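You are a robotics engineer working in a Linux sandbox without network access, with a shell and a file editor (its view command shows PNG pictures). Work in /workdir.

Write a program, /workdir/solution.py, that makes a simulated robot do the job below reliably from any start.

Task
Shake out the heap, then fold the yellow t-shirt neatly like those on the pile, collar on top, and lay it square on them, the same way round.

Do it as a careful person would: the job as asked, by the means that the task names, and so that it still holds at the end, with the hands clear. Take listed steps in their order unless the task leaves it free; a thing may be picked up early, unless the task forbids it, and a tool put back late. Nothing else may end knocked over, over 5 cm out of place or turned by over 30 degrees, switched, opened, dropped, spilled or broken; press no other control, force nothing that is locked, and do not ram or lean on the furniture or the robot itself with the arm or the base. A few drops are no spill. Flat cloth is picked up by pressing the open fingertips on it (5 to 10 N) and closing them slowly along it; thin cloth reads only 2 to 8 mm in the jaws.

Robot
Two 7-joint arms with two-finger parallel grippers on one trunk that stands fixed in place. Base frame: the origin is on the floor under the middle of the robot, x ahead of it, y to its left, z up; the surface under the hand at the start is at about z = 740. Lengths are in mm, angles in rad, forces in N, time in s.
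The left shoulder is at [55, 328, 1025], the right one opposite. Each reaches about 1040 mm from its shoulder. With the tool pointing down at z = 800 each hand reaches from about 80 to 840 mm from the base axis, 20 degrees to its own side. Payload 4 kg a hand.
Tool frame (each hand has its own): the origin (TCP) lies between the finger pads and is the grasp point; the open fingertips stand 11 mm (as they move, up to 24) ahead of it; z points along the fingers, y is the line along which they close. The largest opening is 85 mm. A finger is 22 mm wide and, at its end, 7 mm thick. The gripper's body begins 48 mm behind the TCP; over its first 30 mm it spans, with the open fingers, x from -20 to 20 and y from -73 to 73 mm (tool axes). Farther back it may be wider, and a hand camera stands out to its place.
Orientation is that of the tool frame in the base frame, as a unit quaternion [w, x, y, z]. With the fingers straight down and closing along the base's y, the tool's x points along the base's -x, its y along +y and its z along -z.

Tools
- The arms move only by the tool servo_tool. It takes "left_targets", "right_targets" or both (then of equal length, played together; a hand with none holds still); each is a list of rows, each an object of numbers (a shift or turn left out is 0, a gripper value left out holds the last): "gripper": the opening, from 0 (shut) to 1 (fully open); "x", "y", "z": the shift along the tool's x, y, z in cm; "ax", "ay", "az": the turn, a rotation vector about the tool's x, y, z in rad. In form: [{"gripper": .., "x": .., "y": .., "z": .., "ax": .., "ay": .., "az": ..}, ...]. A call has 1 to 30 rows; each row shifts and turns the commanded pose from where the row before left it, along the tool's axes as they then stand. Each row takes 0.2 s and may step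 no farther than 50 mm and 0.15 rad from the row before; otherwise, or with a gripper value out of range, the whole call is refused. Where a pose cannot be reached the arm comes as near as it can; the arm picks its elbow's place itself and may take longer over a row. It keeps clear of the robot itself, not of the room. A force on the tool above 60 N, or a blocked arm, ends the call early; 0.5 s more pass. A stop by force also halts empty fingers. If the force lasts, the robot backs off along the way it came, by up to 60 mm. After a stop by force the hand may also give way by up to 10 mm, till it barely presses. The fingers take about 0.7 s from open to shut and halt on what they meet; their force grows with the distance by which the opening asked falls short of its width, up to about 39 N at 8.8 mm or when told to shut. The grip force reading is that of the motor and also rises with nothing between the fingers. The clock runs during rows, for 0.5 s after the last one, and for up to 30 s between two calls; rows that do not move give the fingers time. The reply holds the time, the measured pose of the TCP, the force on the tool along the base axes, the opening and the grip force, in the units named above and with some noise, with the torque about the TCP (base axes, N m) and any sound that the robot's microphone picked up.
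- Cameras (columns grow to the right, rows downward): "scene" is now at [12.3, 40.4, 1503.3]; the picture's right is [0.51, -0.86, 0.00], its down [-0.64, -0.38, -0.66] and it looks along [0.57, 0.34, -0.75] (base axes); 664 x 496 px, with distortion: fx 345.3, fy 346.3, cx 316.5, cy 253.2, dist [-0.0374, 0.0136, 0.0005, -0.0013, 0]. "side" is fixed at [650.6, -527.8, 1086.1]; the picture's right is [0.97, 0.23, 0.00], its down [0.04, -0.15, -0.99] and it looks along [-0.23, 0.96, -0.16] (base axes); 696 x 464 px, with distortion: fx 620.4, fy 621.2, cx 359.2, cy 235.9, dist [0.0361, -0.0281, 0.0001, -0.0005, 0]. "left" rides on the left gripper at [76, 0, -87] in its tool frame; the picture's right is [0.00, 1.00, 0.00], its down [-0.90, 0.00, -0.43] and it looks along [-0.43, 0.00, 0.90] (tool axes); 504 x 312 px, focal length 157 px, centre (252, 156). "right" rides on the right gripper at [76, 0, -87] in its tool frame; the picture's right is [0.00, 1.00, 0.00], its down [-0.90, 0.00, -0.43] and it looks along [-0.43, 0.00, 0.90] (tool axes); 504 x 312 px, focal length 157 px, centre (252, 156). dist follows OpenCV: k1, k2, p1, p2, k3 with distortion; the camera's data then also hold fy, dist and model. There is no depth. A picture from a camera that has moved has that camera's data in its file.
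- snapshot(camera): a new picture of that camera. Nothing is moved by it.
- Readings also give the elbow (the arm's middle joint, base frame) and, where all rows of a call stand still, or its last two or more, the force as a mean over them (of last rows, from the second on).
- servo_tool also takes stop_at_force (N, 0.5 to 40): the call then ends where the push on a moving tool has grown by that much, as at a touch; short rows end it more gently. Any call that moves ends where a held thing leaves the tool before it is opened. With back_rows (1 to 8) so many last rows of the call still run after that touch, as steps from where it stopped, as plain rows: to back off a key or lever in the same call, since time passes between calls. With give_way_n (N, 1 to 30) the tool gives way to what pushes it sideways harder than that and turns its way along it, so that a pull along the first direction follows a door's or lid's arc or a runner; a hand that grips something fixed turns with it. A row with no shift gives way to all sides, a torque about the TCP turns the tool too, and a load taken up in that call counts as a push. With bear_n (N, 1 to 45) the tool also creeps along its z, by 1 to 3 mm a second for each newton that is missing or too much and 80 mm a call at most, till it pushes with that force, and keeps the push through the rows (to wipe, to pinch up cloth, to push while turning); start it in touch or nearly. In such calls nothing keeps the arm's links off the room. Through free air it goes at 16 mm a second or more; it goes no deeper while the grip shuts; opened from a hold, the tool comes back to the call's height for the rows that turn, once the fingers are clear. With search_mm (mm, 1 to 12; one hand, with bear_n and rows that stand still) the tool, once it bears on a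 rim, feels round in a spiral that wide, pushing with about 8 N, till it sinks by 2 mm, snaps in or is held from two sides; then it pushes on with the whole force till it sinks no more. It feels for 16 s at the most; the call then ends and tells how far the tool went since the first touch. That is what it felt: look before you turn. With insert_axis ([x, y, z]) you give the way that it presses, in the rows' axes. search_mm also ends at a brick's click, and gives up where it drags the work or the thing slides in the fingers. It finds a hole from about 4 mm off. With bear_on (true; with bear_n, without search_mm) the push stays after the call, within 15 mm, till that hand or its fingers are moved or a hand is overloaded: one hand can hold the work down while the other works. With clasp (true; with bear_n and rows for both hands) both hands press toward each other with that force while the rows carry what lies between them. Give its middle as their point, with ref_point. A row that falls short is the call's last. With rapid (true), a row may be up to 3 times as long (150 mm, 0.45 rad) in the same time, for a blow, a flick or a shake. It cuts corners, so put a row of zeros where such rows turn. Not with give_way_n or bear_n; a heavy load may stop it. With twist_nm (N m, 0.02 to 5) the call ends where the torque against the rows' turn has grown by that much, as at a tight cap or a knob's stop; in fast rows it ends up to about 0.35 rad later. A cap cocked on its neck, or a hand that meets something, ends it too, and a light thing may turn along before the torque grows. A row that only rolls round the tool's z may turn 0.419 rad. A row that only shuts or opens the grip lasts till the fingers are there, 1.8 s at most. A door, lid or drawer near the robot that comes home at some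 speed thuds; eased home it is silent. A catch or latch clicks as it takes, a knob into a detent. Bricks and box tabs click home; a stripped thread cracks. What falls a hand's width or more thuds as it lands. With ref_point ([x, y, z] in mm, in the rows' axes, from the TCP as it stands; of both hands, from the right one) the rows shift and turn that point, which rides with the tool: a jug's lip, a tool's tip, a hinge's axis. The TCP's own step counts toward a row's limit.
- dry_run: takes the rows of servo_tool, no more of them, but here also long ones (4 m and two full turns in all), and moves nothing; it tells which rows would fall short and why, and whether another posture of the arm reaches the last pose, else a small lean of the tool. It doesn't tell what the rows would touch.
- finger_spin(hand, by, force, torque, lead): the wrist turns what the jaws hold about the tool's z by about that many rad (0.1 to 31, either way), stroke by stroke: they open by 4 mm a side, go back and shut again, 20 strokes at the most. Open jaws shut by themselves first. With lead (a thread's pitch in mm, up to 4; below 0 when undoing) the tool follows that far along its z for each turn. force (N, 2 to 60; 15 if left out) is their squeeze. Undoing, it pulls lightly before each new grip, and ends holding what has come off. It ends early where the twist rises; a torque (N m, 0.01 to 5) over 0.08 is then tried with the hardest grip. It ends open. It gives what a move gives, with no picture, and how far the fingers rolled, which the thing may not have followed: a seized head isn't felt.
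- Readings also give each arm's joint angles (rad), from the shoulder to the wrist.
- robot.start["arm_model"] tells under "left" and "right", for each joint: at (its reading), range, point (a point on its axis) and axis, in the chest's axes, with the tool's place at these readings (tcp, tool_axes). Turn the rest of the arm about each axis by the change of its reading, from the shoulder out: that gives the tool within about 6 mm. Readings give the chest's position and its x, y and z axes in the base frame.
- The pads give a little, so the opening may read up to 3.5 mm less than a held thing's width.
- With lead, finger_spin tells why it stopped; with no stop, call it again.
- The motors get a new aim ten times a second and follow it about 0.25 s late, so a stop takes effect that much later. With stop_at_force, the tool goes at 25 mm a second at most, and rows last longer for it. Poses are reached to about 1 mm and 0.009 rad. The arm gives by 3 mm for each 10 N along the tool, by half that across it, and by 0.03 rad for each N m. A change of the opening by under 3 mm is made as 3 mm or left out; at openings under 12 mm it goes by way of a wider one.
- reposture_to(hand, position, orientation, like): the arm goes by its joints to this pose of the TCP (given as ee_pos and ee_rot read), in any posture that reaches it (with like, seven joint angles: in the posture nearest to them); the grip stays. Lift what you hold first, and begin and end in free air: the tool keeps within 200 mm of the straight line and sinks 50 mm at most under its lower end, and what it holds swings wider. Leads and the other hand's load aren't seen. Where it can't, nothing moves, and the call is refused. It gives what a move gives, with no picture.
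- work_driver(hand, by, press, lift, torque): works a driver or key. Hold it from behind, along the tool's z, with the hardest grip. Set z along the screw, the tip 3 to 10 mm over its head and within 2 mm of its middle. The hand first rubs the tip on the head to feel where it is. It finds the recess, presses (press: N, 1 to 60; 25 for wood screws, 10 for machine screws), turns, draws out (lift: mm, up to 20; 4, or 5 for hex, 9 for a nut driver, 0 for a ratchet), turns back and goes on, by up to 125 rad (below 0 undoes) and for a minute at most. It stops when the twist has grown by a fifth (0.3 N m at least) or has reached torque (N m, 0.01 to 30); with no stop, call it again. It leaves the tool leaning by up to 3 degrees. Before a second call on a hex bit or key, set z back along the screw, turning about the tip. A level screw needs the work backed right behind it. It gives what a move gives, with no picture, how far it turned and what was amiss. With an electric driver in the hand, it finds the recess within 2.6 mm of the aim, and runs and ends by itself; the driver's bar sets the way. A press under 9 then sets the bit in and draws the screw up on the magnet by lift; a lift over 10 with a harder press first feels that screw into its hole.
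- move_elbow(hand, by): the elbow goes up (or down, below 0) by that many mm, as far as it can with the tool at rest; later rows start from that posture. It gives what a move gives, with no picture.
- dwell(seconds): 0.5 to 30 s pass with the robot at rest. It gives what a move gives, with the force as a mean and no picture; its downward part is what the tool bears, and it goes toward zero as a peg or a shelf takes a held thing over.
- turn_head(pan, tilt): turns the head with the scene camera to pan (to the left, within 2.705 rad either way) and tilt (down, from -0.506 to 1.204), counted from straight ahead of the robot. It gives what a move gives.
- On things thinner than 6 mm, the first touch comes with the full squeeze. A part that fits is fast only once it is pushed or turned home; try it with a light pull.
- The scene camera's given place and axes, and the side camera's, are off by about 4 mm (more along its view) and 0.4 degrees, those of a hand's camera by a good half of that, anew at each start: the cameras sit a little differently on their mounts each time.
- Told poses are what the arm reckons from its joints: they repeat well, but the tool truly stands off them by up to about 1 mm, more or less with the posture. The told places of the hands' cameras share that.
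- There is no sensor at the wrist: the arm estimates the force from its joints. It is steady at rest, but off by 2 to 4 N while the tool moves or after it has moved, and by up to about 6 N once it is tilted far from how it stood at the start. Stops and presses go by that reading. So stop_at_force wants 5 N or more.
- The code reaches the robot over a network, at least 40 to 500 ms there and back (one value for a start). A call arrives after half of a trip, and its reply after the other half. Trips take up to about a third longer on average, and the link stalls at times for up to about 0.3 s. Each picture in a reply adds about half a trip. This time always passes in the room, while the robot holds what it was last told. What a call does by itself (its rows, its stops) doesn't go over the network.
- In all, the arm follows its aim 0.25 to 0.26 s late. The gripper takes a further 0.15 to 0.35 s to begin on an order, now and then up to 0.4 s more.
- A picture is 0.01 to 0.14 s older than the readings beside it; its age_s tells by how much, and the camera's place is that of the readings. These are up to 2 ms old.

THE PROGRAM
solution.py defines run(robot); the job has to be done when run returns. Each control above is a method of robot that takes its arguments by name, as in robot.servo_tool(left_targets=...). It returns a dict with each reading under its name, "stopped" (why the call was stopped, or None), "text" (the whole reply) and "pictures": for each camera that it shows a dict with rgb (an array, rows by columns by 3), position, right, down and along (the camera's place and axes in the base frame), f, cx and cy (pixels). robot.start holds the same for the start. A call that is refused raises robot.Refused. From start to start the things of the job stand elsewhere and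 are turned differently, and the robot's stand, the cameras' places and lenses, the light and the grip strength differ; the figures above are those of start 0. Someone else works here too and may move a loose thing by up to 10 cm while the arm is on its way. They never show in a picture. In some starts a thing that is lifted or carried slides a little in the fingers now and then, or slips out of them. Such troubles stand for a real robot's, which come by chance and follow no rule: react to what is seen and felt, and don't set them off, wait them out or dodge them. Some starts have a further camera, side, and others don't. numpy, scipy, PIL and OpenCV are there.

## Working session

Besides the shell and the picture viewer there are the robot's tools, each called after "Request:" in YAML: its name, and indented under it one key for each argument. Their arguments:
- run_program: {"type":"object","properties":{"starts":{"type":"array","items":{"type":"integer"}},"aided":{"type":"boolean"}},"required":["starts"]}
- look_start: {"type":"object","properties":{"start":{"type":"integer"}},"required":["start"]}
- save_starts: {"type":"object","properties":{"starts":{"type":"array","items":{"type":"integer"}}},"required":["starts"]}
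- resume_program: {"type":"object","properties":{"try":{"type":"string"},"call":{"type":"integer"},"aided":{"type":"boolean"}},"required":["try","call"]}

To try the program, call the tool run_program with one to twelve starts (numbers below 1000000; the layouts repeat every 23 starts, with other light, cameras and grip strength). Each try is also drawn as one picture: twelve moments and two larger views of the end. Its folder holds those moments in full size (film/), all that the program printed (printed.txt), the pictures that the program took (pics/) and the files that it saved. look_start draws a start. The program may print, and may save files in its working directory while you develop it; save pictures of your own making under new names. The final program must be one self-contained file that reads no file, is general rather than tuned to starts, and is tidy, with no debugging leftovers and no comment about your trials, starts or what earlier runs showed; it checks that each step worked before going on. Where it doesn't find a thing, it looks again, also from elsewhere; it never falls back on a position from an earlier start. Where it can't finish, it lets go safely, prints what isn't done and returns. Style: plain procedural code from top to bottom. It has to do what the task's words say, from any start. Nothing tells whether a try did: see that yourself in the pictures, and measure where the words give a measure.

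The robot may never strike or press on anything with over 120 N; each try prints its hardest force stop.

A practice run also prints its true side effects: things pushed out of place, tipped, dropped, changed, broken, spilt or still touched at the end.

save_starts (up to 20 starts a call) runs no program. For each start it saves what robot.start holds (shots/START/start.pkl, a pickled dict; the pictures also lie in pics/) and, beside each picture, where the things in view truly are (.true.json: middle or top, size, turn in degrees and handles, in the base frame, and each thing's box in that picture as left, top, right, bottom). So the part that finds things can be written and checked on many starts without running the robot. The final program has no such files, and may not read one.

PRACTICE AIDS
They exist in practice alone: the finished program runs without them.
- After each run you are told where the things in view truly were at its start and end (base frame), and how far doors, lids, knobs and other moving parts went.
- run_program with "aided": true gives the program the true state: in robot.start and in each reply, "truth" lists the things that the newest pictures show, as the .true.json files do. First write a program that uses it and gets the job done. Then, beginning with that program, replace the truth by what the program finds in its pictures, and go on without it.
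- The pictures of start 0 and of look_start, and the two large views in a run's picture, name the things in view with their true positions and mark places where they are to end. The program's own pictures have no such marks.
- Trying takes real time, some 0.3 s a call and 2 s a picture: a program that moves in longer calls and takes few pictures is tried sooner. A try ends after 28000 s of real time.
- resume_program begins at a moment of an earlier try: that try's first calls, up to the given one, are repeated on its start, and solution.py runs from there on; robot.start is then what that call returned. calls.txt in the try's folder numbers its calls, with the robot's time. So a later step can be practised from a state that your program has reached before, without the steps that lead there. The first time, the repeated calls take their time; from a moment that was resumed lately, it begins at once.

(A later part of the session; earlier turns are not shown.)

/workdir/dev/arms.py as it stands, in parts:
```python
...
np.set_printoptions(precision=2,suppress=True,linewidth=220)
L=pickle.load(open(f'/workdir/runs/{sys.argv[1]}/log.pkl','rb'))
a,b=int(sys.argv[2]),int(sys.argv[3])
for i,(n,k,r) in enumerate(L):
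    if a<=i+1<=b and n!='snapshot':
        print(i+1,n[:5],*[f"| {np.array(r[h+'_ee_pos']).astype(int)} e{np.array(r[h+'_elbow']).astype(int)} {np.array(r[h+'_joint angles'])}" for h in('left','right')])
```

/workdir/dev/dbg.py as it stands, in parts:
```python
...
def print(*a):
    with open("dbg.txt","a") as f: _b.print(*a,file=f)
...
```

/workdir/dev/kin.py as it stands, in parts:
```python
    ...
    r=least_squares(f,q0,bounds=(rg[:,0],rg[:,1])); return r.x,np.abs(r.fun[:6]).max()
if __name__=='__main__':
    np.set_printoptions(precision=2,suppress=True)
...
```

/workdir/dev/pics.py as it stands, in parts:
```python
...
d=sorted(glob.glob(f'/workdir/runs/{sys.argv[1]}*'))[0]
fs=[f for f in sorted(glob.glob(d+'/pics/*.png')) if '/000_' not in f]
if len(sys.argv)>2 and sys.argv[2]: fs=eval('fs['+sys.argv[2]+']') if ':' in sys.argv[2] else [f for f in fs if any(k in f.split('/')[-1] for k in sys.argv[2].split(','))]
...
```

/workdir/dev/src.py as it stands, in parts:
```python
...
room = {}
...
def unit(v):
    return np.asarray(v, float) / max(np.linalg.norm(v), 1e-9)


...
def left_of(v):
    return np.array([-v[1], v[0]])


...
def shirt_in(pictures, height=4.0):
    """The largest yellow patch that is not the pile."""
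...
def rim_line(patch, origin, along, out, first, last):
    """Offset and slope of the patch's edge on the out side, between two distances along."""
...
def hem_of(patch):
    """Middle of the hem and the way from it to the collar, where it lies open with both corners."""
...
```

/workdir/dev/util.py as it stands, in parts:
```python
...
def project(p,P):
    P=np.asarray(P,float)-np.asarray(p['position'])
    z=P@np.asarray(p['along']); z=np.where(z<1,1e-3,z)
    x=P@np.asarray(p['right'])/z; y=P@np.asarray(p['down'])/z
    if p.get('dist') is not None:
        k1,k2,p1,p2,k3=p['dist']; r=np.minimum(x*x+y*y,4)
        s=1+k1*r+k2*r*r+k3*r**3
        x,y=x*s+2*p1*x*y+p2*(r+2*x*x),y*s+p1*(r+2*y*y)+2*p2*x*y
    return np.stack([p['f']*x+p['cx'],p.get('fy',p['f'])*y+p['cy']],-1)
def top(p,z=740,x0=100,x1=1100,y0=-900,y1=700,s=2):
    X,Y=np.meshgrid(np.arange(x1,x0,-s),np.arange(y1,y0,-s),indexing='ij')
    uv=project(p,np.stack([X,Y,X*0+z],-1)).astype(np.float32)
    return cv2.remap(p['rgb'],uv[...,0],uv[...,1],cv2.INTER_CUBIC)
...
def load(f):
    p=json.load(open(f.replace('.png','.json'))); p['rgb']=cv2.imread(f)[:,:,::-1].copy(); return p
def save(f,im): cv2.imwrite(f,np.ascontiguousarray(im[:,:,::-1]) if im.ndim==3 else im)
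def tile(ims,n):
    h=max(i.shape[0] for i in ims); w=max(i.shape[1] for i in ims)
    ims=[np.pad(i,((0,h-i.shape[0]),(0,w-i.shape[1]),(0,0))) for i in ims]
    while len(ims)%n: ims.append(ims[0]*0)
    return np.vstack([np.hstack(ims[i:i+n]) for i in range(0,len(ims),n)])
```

View /workdir/dev/o.png

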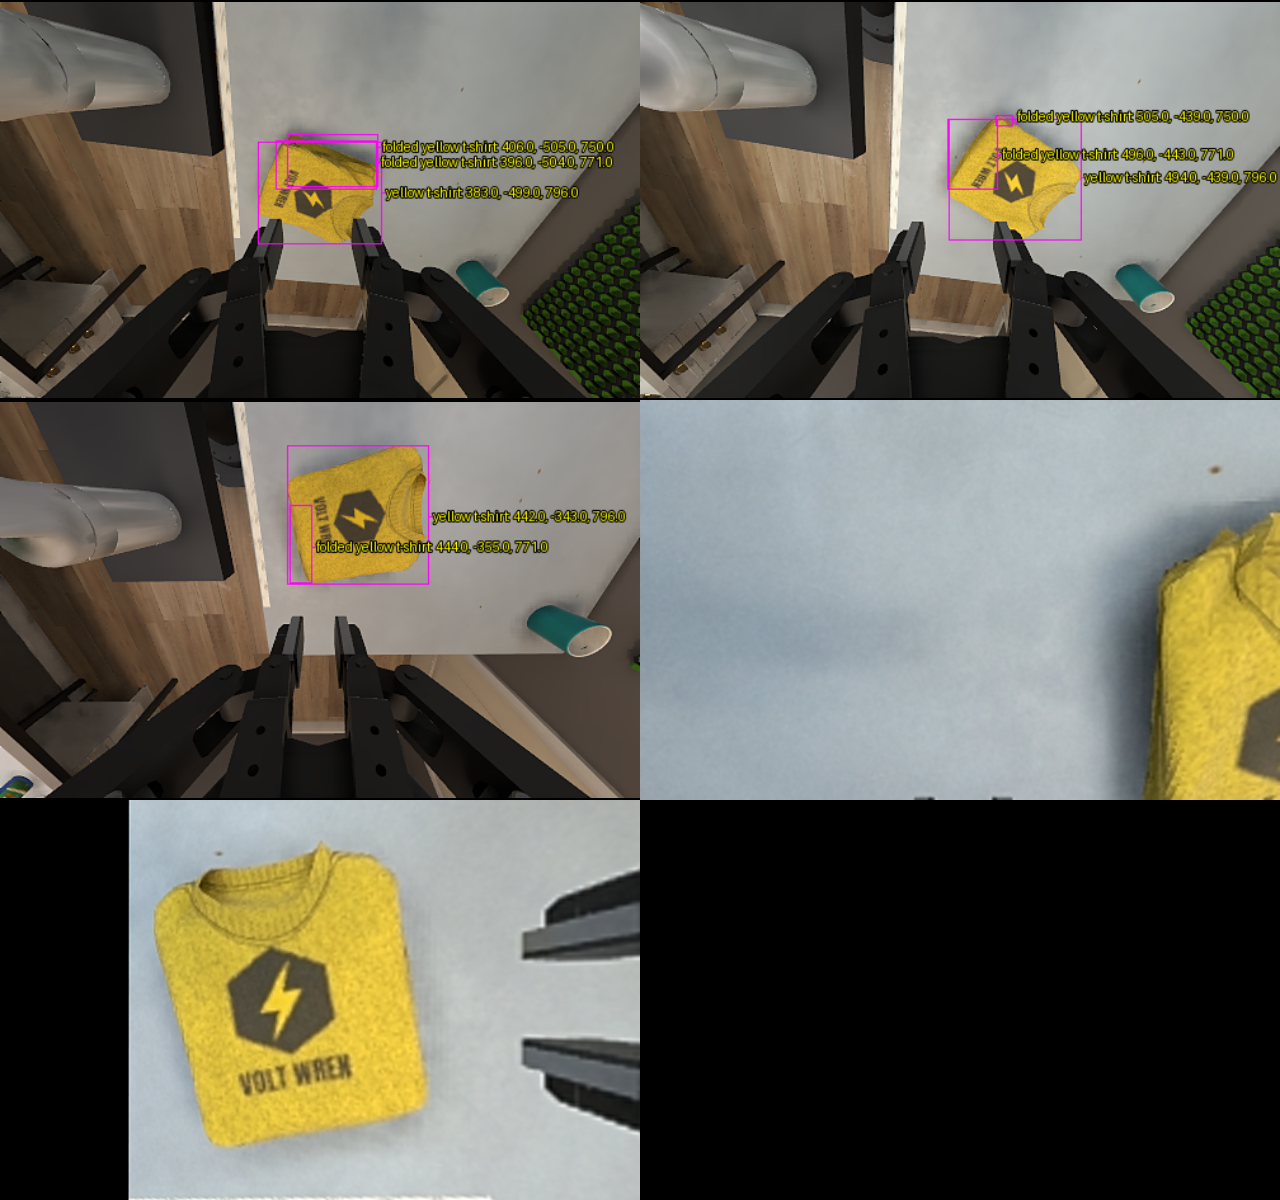

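```bash
cd /workdir/dev; cat > hi.py <<'E'
from util import *
import glob,re,pickle
def pics_at(d,call):
    """files of the snapshots made in the calls just up to `call`"""
    L=pickle.load(open(d+'/log.pkl','rb'))
    fs=[f for f in sorted(glob.glob(d+'/pics/*.png')) if '/000_' not in f]
    idx=[i+1 for i,l in enumerate(L) if l[0]=='snapshot']
    assert len(idx)==len(fs),(len(idx),len(fs))
    return [f for i,f in zip(idx,fs) if i<=call]
if __name__=='__main__':
    ims=[]
    for s,c in ((10,51),(10,60),(10,69),(12,51),(12,60),(4,51),(1,51),(9,51)):
        f=pics_at(f'/workdir/runs/013_start{s}',c)[-1]; p=load(f); x,y=p['position'][:2]
        im=top(p,750,x-270,x+270,y-140,y+130,0.7); cv2.putText(im,f'{s} {c}',(3,14),0,0.5,(255,0,0)); ims.append(im)
    save('o.png',tile(ims[:4],4))
E
python3 hi.py; grep -h "truth" ../runs/013_start10/dbg.txt ../runs/013_start12/dbg.txt | cut -c14-; ls ../runs/013_start1[02]/pics/000*png
```

```text
'own_corners': [[681, 363, 741], [663, 292, 741], [548, 275, 741], [749, 312, 741]], 'neck': [607, 216, 745], 'top_z': 851, 'lies_open': 0.2}
'own_corners': [[597, -80, 741], [488, -7, 756], [549, 278, 754], [495, -159, 741]], 'neck': [508, 83, 742], 'top_z': 781, 'lies_open': 0.42}
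'own_corners': [[559, -152, 932], [563, 140, 924], [550, 202, 1232], [551, -215, 1240]], 'neck': [538, 2, 1119], 'top_z': 1257, 'lies_open': 0.22}
'own_corners': [[708, -149, 742], [702, 163, 745], [397, 211, 749], [390, -224, 744]], 'neck': [454, 5, 742], 'top_z': 772, 'lies_open': 0.78}
'own_corners': [[401, 200, 753], [697, 214, 750], [715, -111, 764], [423, -160, 756]], 'neck': [588, -216, 745], 'top_z': 775, 'lies_open': 0.9}
'own_corners': [[398, 207, 749], [694, 206, 742], [694, -130, 759], [399, -158, 755]], 'neck': [562, -218, 742], 'top_z': 771, 'lies_open': 0.9}
'own_corners': [[397, 217, 750], [700, 212, 741], [697, -127, 757], [409, -148, 754]], 'neck': [560, -211, 742], 'top_z': 771, 'lies_open': 0.9}
'own_corners': [[548, 290, 773], [496, -1, 764], [557, -199, 750], [521, 36, 741]], 'neck': [561, -108, 742], 'top_z': 785, 'lies_open': 0.32}
'own_corners': [[545, 238, 1249], [515, -48, 1135], [541, -235, 1241], [553, 114, 932]], 'neck': [516, -124, 1015], 'top_z': 1256, 'lies_open': 0.26}
'own_corners': [[387, 234, 759], [422, -34, 742], [382, -241, 759], [694, 89, 746]], 'neck': [560, -134, 742], 'top_z': 775, 'lies_open': 0.6}
'own_corners': [[550, 148, 742], [555, -4, 741], [553, -289, 773], [499, 174, 743]], 'neck': [607, -58, 742], 'top_z': 782, 'lies_open': 0.4}
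'own_corners': [[539, 170, 909], [555, -127, 907], [548, -221, 1249], [567, 219, 1244]], 'neck': [622, -2, 1153], 'top_z': 1255, 'lies_open': 0.27}
'own_corners': [[599, 345, 741], [615, 274, 741], [521, 206, 741], [682, 331, 741]], 'neck': [600, 181, 745], 'top_z': 851, 'lies_open': 0.21}
'own_corners': [[520, -122, 742], [503, 19, 742], [507, 288, 760], [451, -157, 741]], 'neck': [500, 68, 742], 'top_z': 785, 'lies_open': 0.43}
'own_corners': [[527, -157, 917], [510, 138, 916], [507, 212, 1234], [504, -216, 1235]], 'neck': [503, -6, 1130], 'top_z': 1259, 'lies_open': 0.24}
'own_corners': [[666, -153, 747], [654, 160, 747], [354, 217, 744], [333, -238, 742]], 'neck': [400, -7, 742], 'top_z': 769, 'lies_open': 0.81}
'own_corners': [[352, 202, 748], [667, 216, 754], [659, -125, 754], [282, -133, 752]], 'neck': [522, -214, 742], 'top_z': 768, 'lies_open': 0.96}
'own_corners': [[347, 208, 742], [666, 206, 745], [646, -135, 754], [346, -97, 741]], 'neck': [507, -222, 742], 'top_z': 770, 'lies_open': 0.91}
'own_corners': [[348, 207, 742], [671, 196, 741], [669, -113, 755], [360, -99, 741]], 'neck': [530, -204, 742], 'top_z': 771, 'lies_open': 0.91}
'own_corners': [[593, -64, 742], [521, 144, 742], [471, 86, 757], [547, -257, 766]], 'neck': [539, -150, 769], 'top_z': 794, 'lies_open': 0.39}
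'own_corners': [[574, 65, 1026], [515, 207, 1247], [466, 151, 1176], [549, -165, 1239]], 'neck': [546, -73, 1181], 'top_z': 1262, 'lies_open': 0.37}
'own_corners': [[593, 47, 756], [360, 231, 742], [561, 55, 744], [389, -172, 774]], 'neck': [447, -173, 746], 'top_z': 778, 'lies_open': 0.52}
'own_corners': [[365, 216, 742], [655, 220, 753], [674, -86, 748], [314, -120, 751]], 'neck': [523, -209, 742], 'top_z': 776, 'lies_open': 0.9}
../runs/013_start10/pics/000_left.png
../runs/013_start10/pics/000_right.png
../runs/013_start10/pics/000_scene.png
../runs/013_start10/pics/000_side.png
../runs/013_start12/pics/000_left.png
../runs/013_start12/pics/000_right.png
../runs/013_start12/pics/000_scene.png
../runs/013_start12/pics/000_side.png
```

View /workdir/dev/o.png

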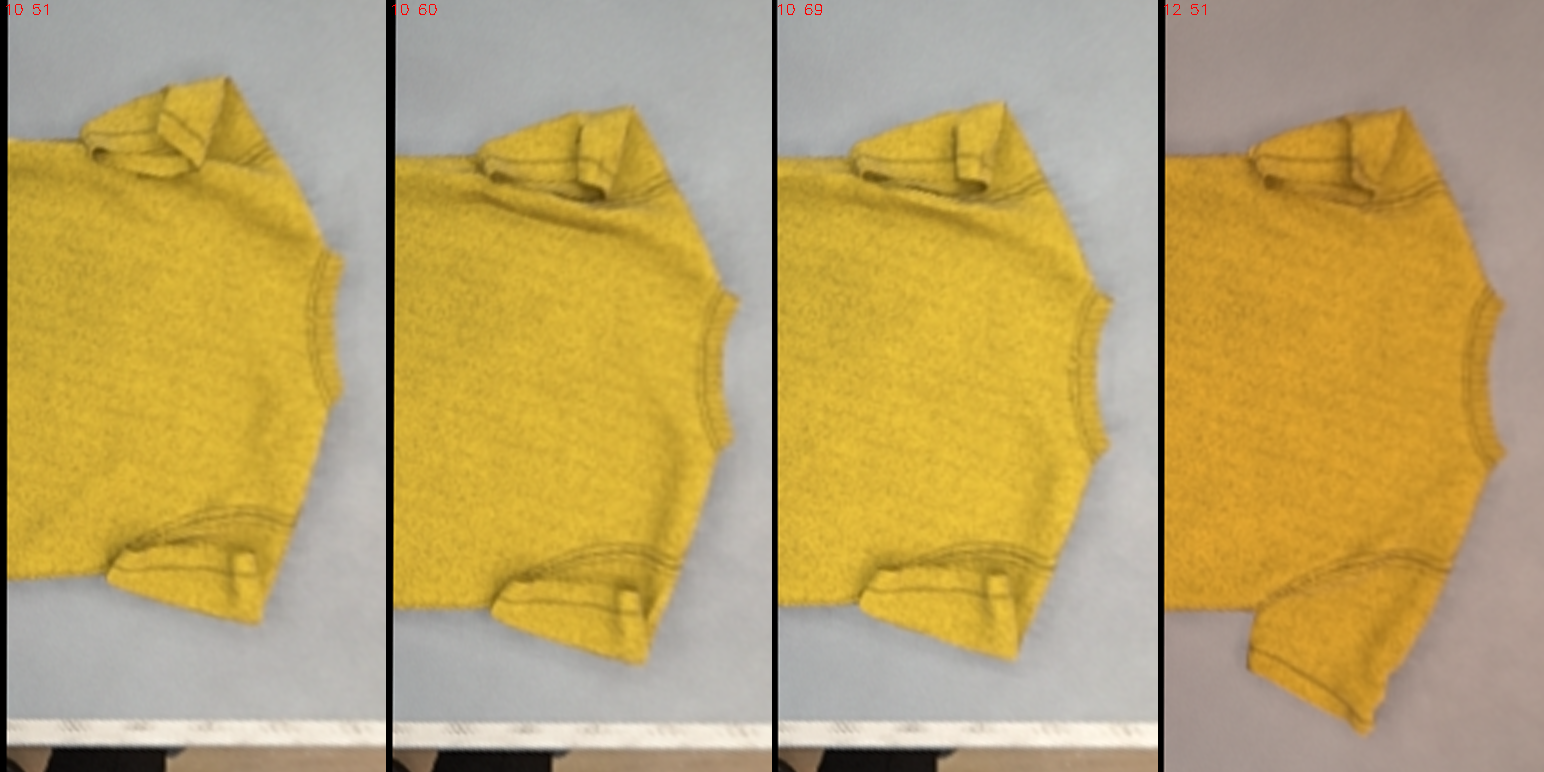

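```bash
cd /workdir/dev; cat > tr.py <<'E'
import pickle,glob,sys,re,numpy as np
# truth after each stage from the flat lay on
def rect(t):
    c=np.array(t['corners'])[:,:2]; a,b=np.linalg.norm(c[1]-c[0]),np.linalg.norm(c[2]-c[1])
    d=(c[1]-c[0]) if a>b else (c[2]-c[1])
    return c.mean(0),max(a,b),min(a,b),(np.degrees(np.arctan2(d[1],d[0]))+135)%180-135
if __name__=='__main__':
  for d in sorted(glob.glob(f'/workdir/runs/{sys.argv[1]}*'),key=lambda d:int(d.split('start')[-1])):
    L=pickle.load(open(d+'/log.pkl','rb')); txt=open(d+'/dbg.txt').read()
    for m in re.finditer(r'#(\d+)\] ('+(sys.argv[2] if len(sys.argv)>2 else 'fold_side|fold_in_half|lay_on_pile')+') ',txt):
        ts=[t for n,k,r in L[:int(m[1])] if n=='snapshot' for t in r['truth'] if t['name']=='yellow t-shirt']
        t=ts[-1]; c,l,w,a=rect(t)
        print(d.split('start')[-1],m[2][:9],f"mid {c[0]:.0f},{c[1]:.0f} {l:.0f}x{w:.0f} a{a:.0f} neck {t['neck'][0]:.0f},{t['neck'][1]:.0f} top {t['top_z']-740:.0f} open {t['lies_open']} oc",' '.join(f"{p[0]:.0f},{p[1]:.0f},{p[2]-740:.0f}" for p in t['own_corners']))
E
python3 tr.py 013
```

```text
0 fold_side mid 523,46 470x351 a5 neck 549,-210 top 27 open 0.98 oc 359,200,13 664,224,11 762,-99,18 302,-142,10
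0 fold_side mid 467,23 349x312 a-100 neck 549,-208 top 44 open 0.74 oc 368,206,13 545,216,15 496,-112,14 302,-132,10
0 fold_in_h mid 532,4 440x106 a-84 neck 544,-207 top 39 open 0.47 oc 501,218,10 544,215,15 502,-107,16 619,-99,31
0 lay_on_pi mid 554,-116 216x156 a-83 neck 542,-200 top 41 open 0.25 oc 554,-226,12 594,-211,6 499,-102,13 613,-92,27
1 fold_side mid 526,40 417x373 a8 neck 532,-214 top 30 open 0.95 oc 355,203,10 664,220,5 742,-96,1 379,-153,23
1 fold_side mid 469,13 443x255 a-91 neck 533,-212 top 40 open 0.71 oc 362,206,10 535,210,16 506,-103,13 380,-151,23
1 fold_in_h mid 518,5 417x125 a-85 neck 535,-212 top 44 open 0.5 oc 481,212,14 534,210,14 521,-97,10 553,-142,17
1 lay_on_pi mid 533,-116 214x157 a-84 neck 535,-205 top 37 open 0.26 oc 516,-216,13 558,-208,9 521,-91,10 554,-136,14
2 fold_side mid 596,51 470x342 a1 neck 607,-210 top 25 open 0.97 oc 434,215,11 746,220,12 826,-106,15 378,-121,13
2 fold_side mid 546,37 339x334 a-103 neck 609,-208 top 27 open 0.74 oc 442,218,12 628,217,18 568,-107,11 379,-115,13
2 fold_in_h mid 608,22 411x169 a-87 neck 609,-206 top 33 open 0.52 oc 591,218,16 625,216,18 593,-106,7 675,-109,28
3 fold_side mid 527,43 440x365 a7 neck 543,-216 top 36 open 0.95 oc 364,204,13 658,212,14 752,-107,23 361,-158,20
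3 fold_side mid 471,16 363x276 a-95 neck 546,-211 top 28 open 0.72 oc 366,206,13 545,211,14 488,-118,20 361,-156,21
3 fold_in_h mid 520,7 410x136 a-85 neck 540,-211 top 37 open 0.52 oc 495,212,16 546,211,14 483,-115,14 544,-146,16
3 lay_on_pi mid 535,-119 207x158 a-83 neck 539,-205 top 38 open 0.27 oc 516,-222,7 566,-219,12 482,-110,11 544,-140,14
4 fold_side mid 514,39 400x372 a3 neck 530,-207 top 28 open 0.9 oc 358,213,9 653,217,1 680,-121,19 354,-152,17
4 fold_side mid 474,26 371x289 a-94 neck 536,-205 top 37 open 0.71 oc 367,216,9 544,216,20 517,-128,11 361,-148,17
5 fold_side mid 510,43 459x352 a-2 neck 501,-217 top 24 open 0.96 oc 354,215,9 666,202,15 734,-130,11 291,-111,14
5 fold_side mid 450,24 440x294 a-96 neck 504,-215 top 34 open 0.71 oc 361,216,9 539,207,14 449,-112,15 290,-109,15
5 fold_in_h mid 500,9 441x150 a-96 neck 503,-215 top 35 open 0.48 oc 503,208,17 539,207,12 452,-112,12 543,-116,22
5 lay_on_pi mid 500,-113 212x153 a-96 neck 503,-205 top 40 open 0.25 oc 478,-219,10 513,-215,5 451,-103,8 545,-108,15
6 fold_side mid 514,44 449x354 a0 neck 512,-208 top 32 open 0.94 oc 353,212,16 668,219,9 729,-137,3 309,-132,20
6 fold_side mid 453,25 442x285 a-95 neck 513,-207 top 34 open 0.72 oc 360,216,16 540,217,18 464,-117,25 309,-131,20
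6 fold_in_h mid 498,14 404x144 a-91 neck 507,-205 top 37 open 0.51 oc 499,218,14 533,218,16 468,-113,20 556,-127,28
6 lay_on_pi mid 514,-116 217x157 a-85 neck 506,-201 top 37 open 0.27 oc 504,-222,8 539,-215,4 464,-110,12 555,-126,24
9 fold_side mid 521,103 381x369 a4 neck 544,-147 top 44 open 0.92 oc 371,264,13 665,291,9 705,-49,34 351,-71,33
9 fold_side mid 485,90 368x287 a-95 neck 545,-146 top 44 open 0.73 oc 376,267,13 557,279,16 517,-45,22 354,-67,33
9 fold_in_h mid 530,82 413x163 a-87 neck 543,-146 top 38 open 0.52 oc 501,276,4 553,280,16 520,-42,13 562,-50,22
9 lay_on_pi mid 534,-32 191x156 a-84 neck 541,-139 top 44 open 0.26 oc 507,-126,23 568,-131,7 519,-38,11 562,-47,20
17 fold_side mid 519,44 484x353 a3 neck 537,-211 top 13 open 1.0 oc 352,208,4 662,223,11 773,-113,5 290,-140,4
17 fold_side mid 465,23 352x330 a-100 neck 540,-209 top 25 open 0.76 oc 354,207,4 543,213,14 475,-125,13 290,-139,5
17 fold_in_h mid 526,7 427x148 a-84 neck 539,-209 top 31 open 0.5 oc 489,219,16 541,213,14 476,-122,12 590,-112,26
17 lay_on_pi mid 534,-113 217x155 a-84 neck 535,-203 top 39 open 0.25 oc 518,-229,4 569,-206,19 474,-116,11 588,-109,18
```

```bash
cd /workdir/dev; cat > t4.py <<'E'
from hi import *
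import src as S
np.set_printoptions(precision=1,suppress=True)
def pic(f):
    p=load(f)
    if 'scene' not in f: p['rgb']=np.ascontiguousarray(p['rgb'][:165])
    return p
if __name__=='__main__':
  S.room.update(table=740,pile=dict(middle=np.array([450,-600.]),along=np.array([1.,0]),length=212,width=178,height=40),middle=np.array([540,20.]))
  for d in sorted(glob.glob('/workdir/runs/013*')):
    L=pickle.load(open(d+'/log.pkl','rb')); txt=open(d+'/dbg.txt').read()
    for m in re.finditer(r'#(\d+)\] lay_by_hem',txt):
        c=int(m[1])+9
        if c>len(L): continue
        sh=S.shirt_in([pic(f) for f in pics_at(d,c)[-2:]]); hem=S.hem_of(sh)
        t=[t for n,k,r in L[:c] if n=='snapshot' for t in r['truth'] if t['name']=='yellow t-shirt'][-1]
        if hem is None: print(d,'no hem'); continue
        o,up=hem['middle'],hem['up']
        (far,fs),(near,ns)=(S.rim_line(sh,o,up,s*S.left_of(up),30,210) for s in (1,-1))
        o,up=o+(far-near)/2*S.left_of(up),S.unit(up+(fs-ns)/2*S.left_of(up))
        u,v=((sh['cells']-o)@np.array([S.left_of(up),up]).T).T
        tips=[]
        for s in (1,-1):
            sc=v+0.1*s*u; k=(s*u>10)&(s*u<100); k&=sc>sc[k].max()-2.5; tips.append((u[k].mean(),v[k].mean()))
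        tips=np.array(tips)
        print(d[-7:],c,'true',round((np.array(t['neck'][:2])-o)@S.left_of(up),1),'tips',tips[:,0].mean().round(1),tips.ravel(),'old',u[v>v.max()-35].mean().round(1),'sl',u.max().round(),u.min().round())
    P=[t for n,k,r in L if n=='snapshot' for t in r['truth'] if t['name'].startswith('folded') and t['centre'][2]>765]
    m=re.search(r'room .*middle:\[ *([-\d.]+) +([-\d.]+) *\], along:<([-\d.]+)>',txt)
    print('   pile err',float(m[1])-P[0]['centre'][0],float(m[2])-P[0]['centre'][1],float(m[3])-P[0]['yaw']-90,set(tuple(p['centre']) for p in P))
E
python3 t4.py | sed -E 's/([0-9]\.[0-9])[0-9]+/\1/g'; python3 - <<'E'
import json,glob,numpy as np
for s in range(23):
    T=[t for f in glob.glob(f'/workdir/shots/{s}/pics/*.true.json') for t in (lambda j:j if isinstance(j,list) else j.get('things',j))(json.load(open(f)))]
    P=[t for t in T if t['name'].startswith('folded') and t['centre'][2]>765]
    if P: print(s,P[0]['centre'][:2],P[0]['yaw']+90,end=' | ')
E
```

```text
_start0 51 true 4.4 tips 9.3 [ 53.9 428.8 -35.4 424.5] old 7.0 sl 242.0 -245.0
   pile err -0.3 -0.1 -1.5 {(501.0, -443.0, 771.0)}
_start1 51 true 3.5 tips 10.5 [ 52.2 432.1 -31.1 424.1] old 11.8 sl 239.0 -194.0
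   pile err -3.3 2.5 -0.0 {(401.0, -510.0, 771.0)}
start10 51 true 6.7 tips 11.2 [ 53.9 431.3 -31.6 426.2] old 12.7 sl 189.0 -196.0
start10 60 true 4.0 tips 5.7 [ 51.9 426.1 -40.4 420.4] old 10.0 sl 191.0 -201.0
start10 69 true 4.5 tips 3.7 [ 53.  433.7 -45.6 430.5] old 5.8 sl 196.0 -197.0
   pile err -2.2 0.7 -0.2 {(564.0, -521.0, 771.0)}
start12 51 true 2.3 tips -2.1 [ 50.8 428.6 -55.  426.9] old 1.2 sl 189.0 -250.0
start12 60 true 6.6 tips 1.5 [ 53.8 419.6 -50.8 420.1] old 0.0 sl 192.0 -186.0
start12 69 true 1.5 tips -2.2 [ 50.8 416.9 -55.3 415.9] old 0.4 sl 191.0 -201.0
start12 100 true -9.4 tips -13.1 [ 23.3 421.2 -49.5 426.5] old 0.1 sl 178.0 -229.0
   pile err -5.6 -0.1 -0.0 {(449.0, -498.0, 771.0)}
start17 95 true 0.8 tips -0.7 [ 47.7 431.  -49.1 430.5] old 5.0 sl 250.0 -245.0
   pile err -1.3 1.6 -0.4 {(400.0, -480.0, 771.0)}
_start2 51 true 2.8 tips -1.2 [ 35.5 428.1 -37.9 428.2] old -0.7 sl 234.0 -246.0
   pile err -6.8 -1.6 0.2 {(592.0, -463.0, 771.0)}
_start3 54 true 6.5 tips 10.6 [ 51.3 432.3 -30.2 426.3] old 9.3 sl 246.0 -203.0
   pile err -2.6 2.0 0.0 {(409.0, -478.0, 771.0)}
_start4 51 true 5.0 tips 8.3 [ 43.3 429.3 -26.6 424.1] old 6.7 sl 186.0 -196.0
_start4 60 true 4.5 tips 9.4 [ 49.9 421.8 -31.2 415.1] old 9.4 sl 197.0 -201.0
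   pile err -2.1 -1.1 -0.2 {(458.0, -464.0, 771.0)}
_start5 51 true 5.2 tips 8.1 [ 45.8 425.9 -29.7 419.7] old 9.5 sl 238.0 -228.0
   pile err -4.8 4.1 0.0 {(412.0, -510.0, 771.0)}
_start6 51 true 7.0 tips 10.9 [ 52.1 431.  -30.2 424.5] old 10.3 sl 228.0 -214.0
   pile err -3.1 2.5 0.2 {(503.0, -451.0, 771.0)}
   pile err -0.6 -1.5 -0.2 {(453.0, -445.0, 771.0)}
_start9 51 true -0.4 tips 6.8 [ 42.1 426.9 -28.6 419.9] old 3.7 sl 195.0 -215.0
   pile err -3.3 6.3 0.7 {(444.0, -355.0, 771.0), (450.0, -356.0, 771.0)}
```

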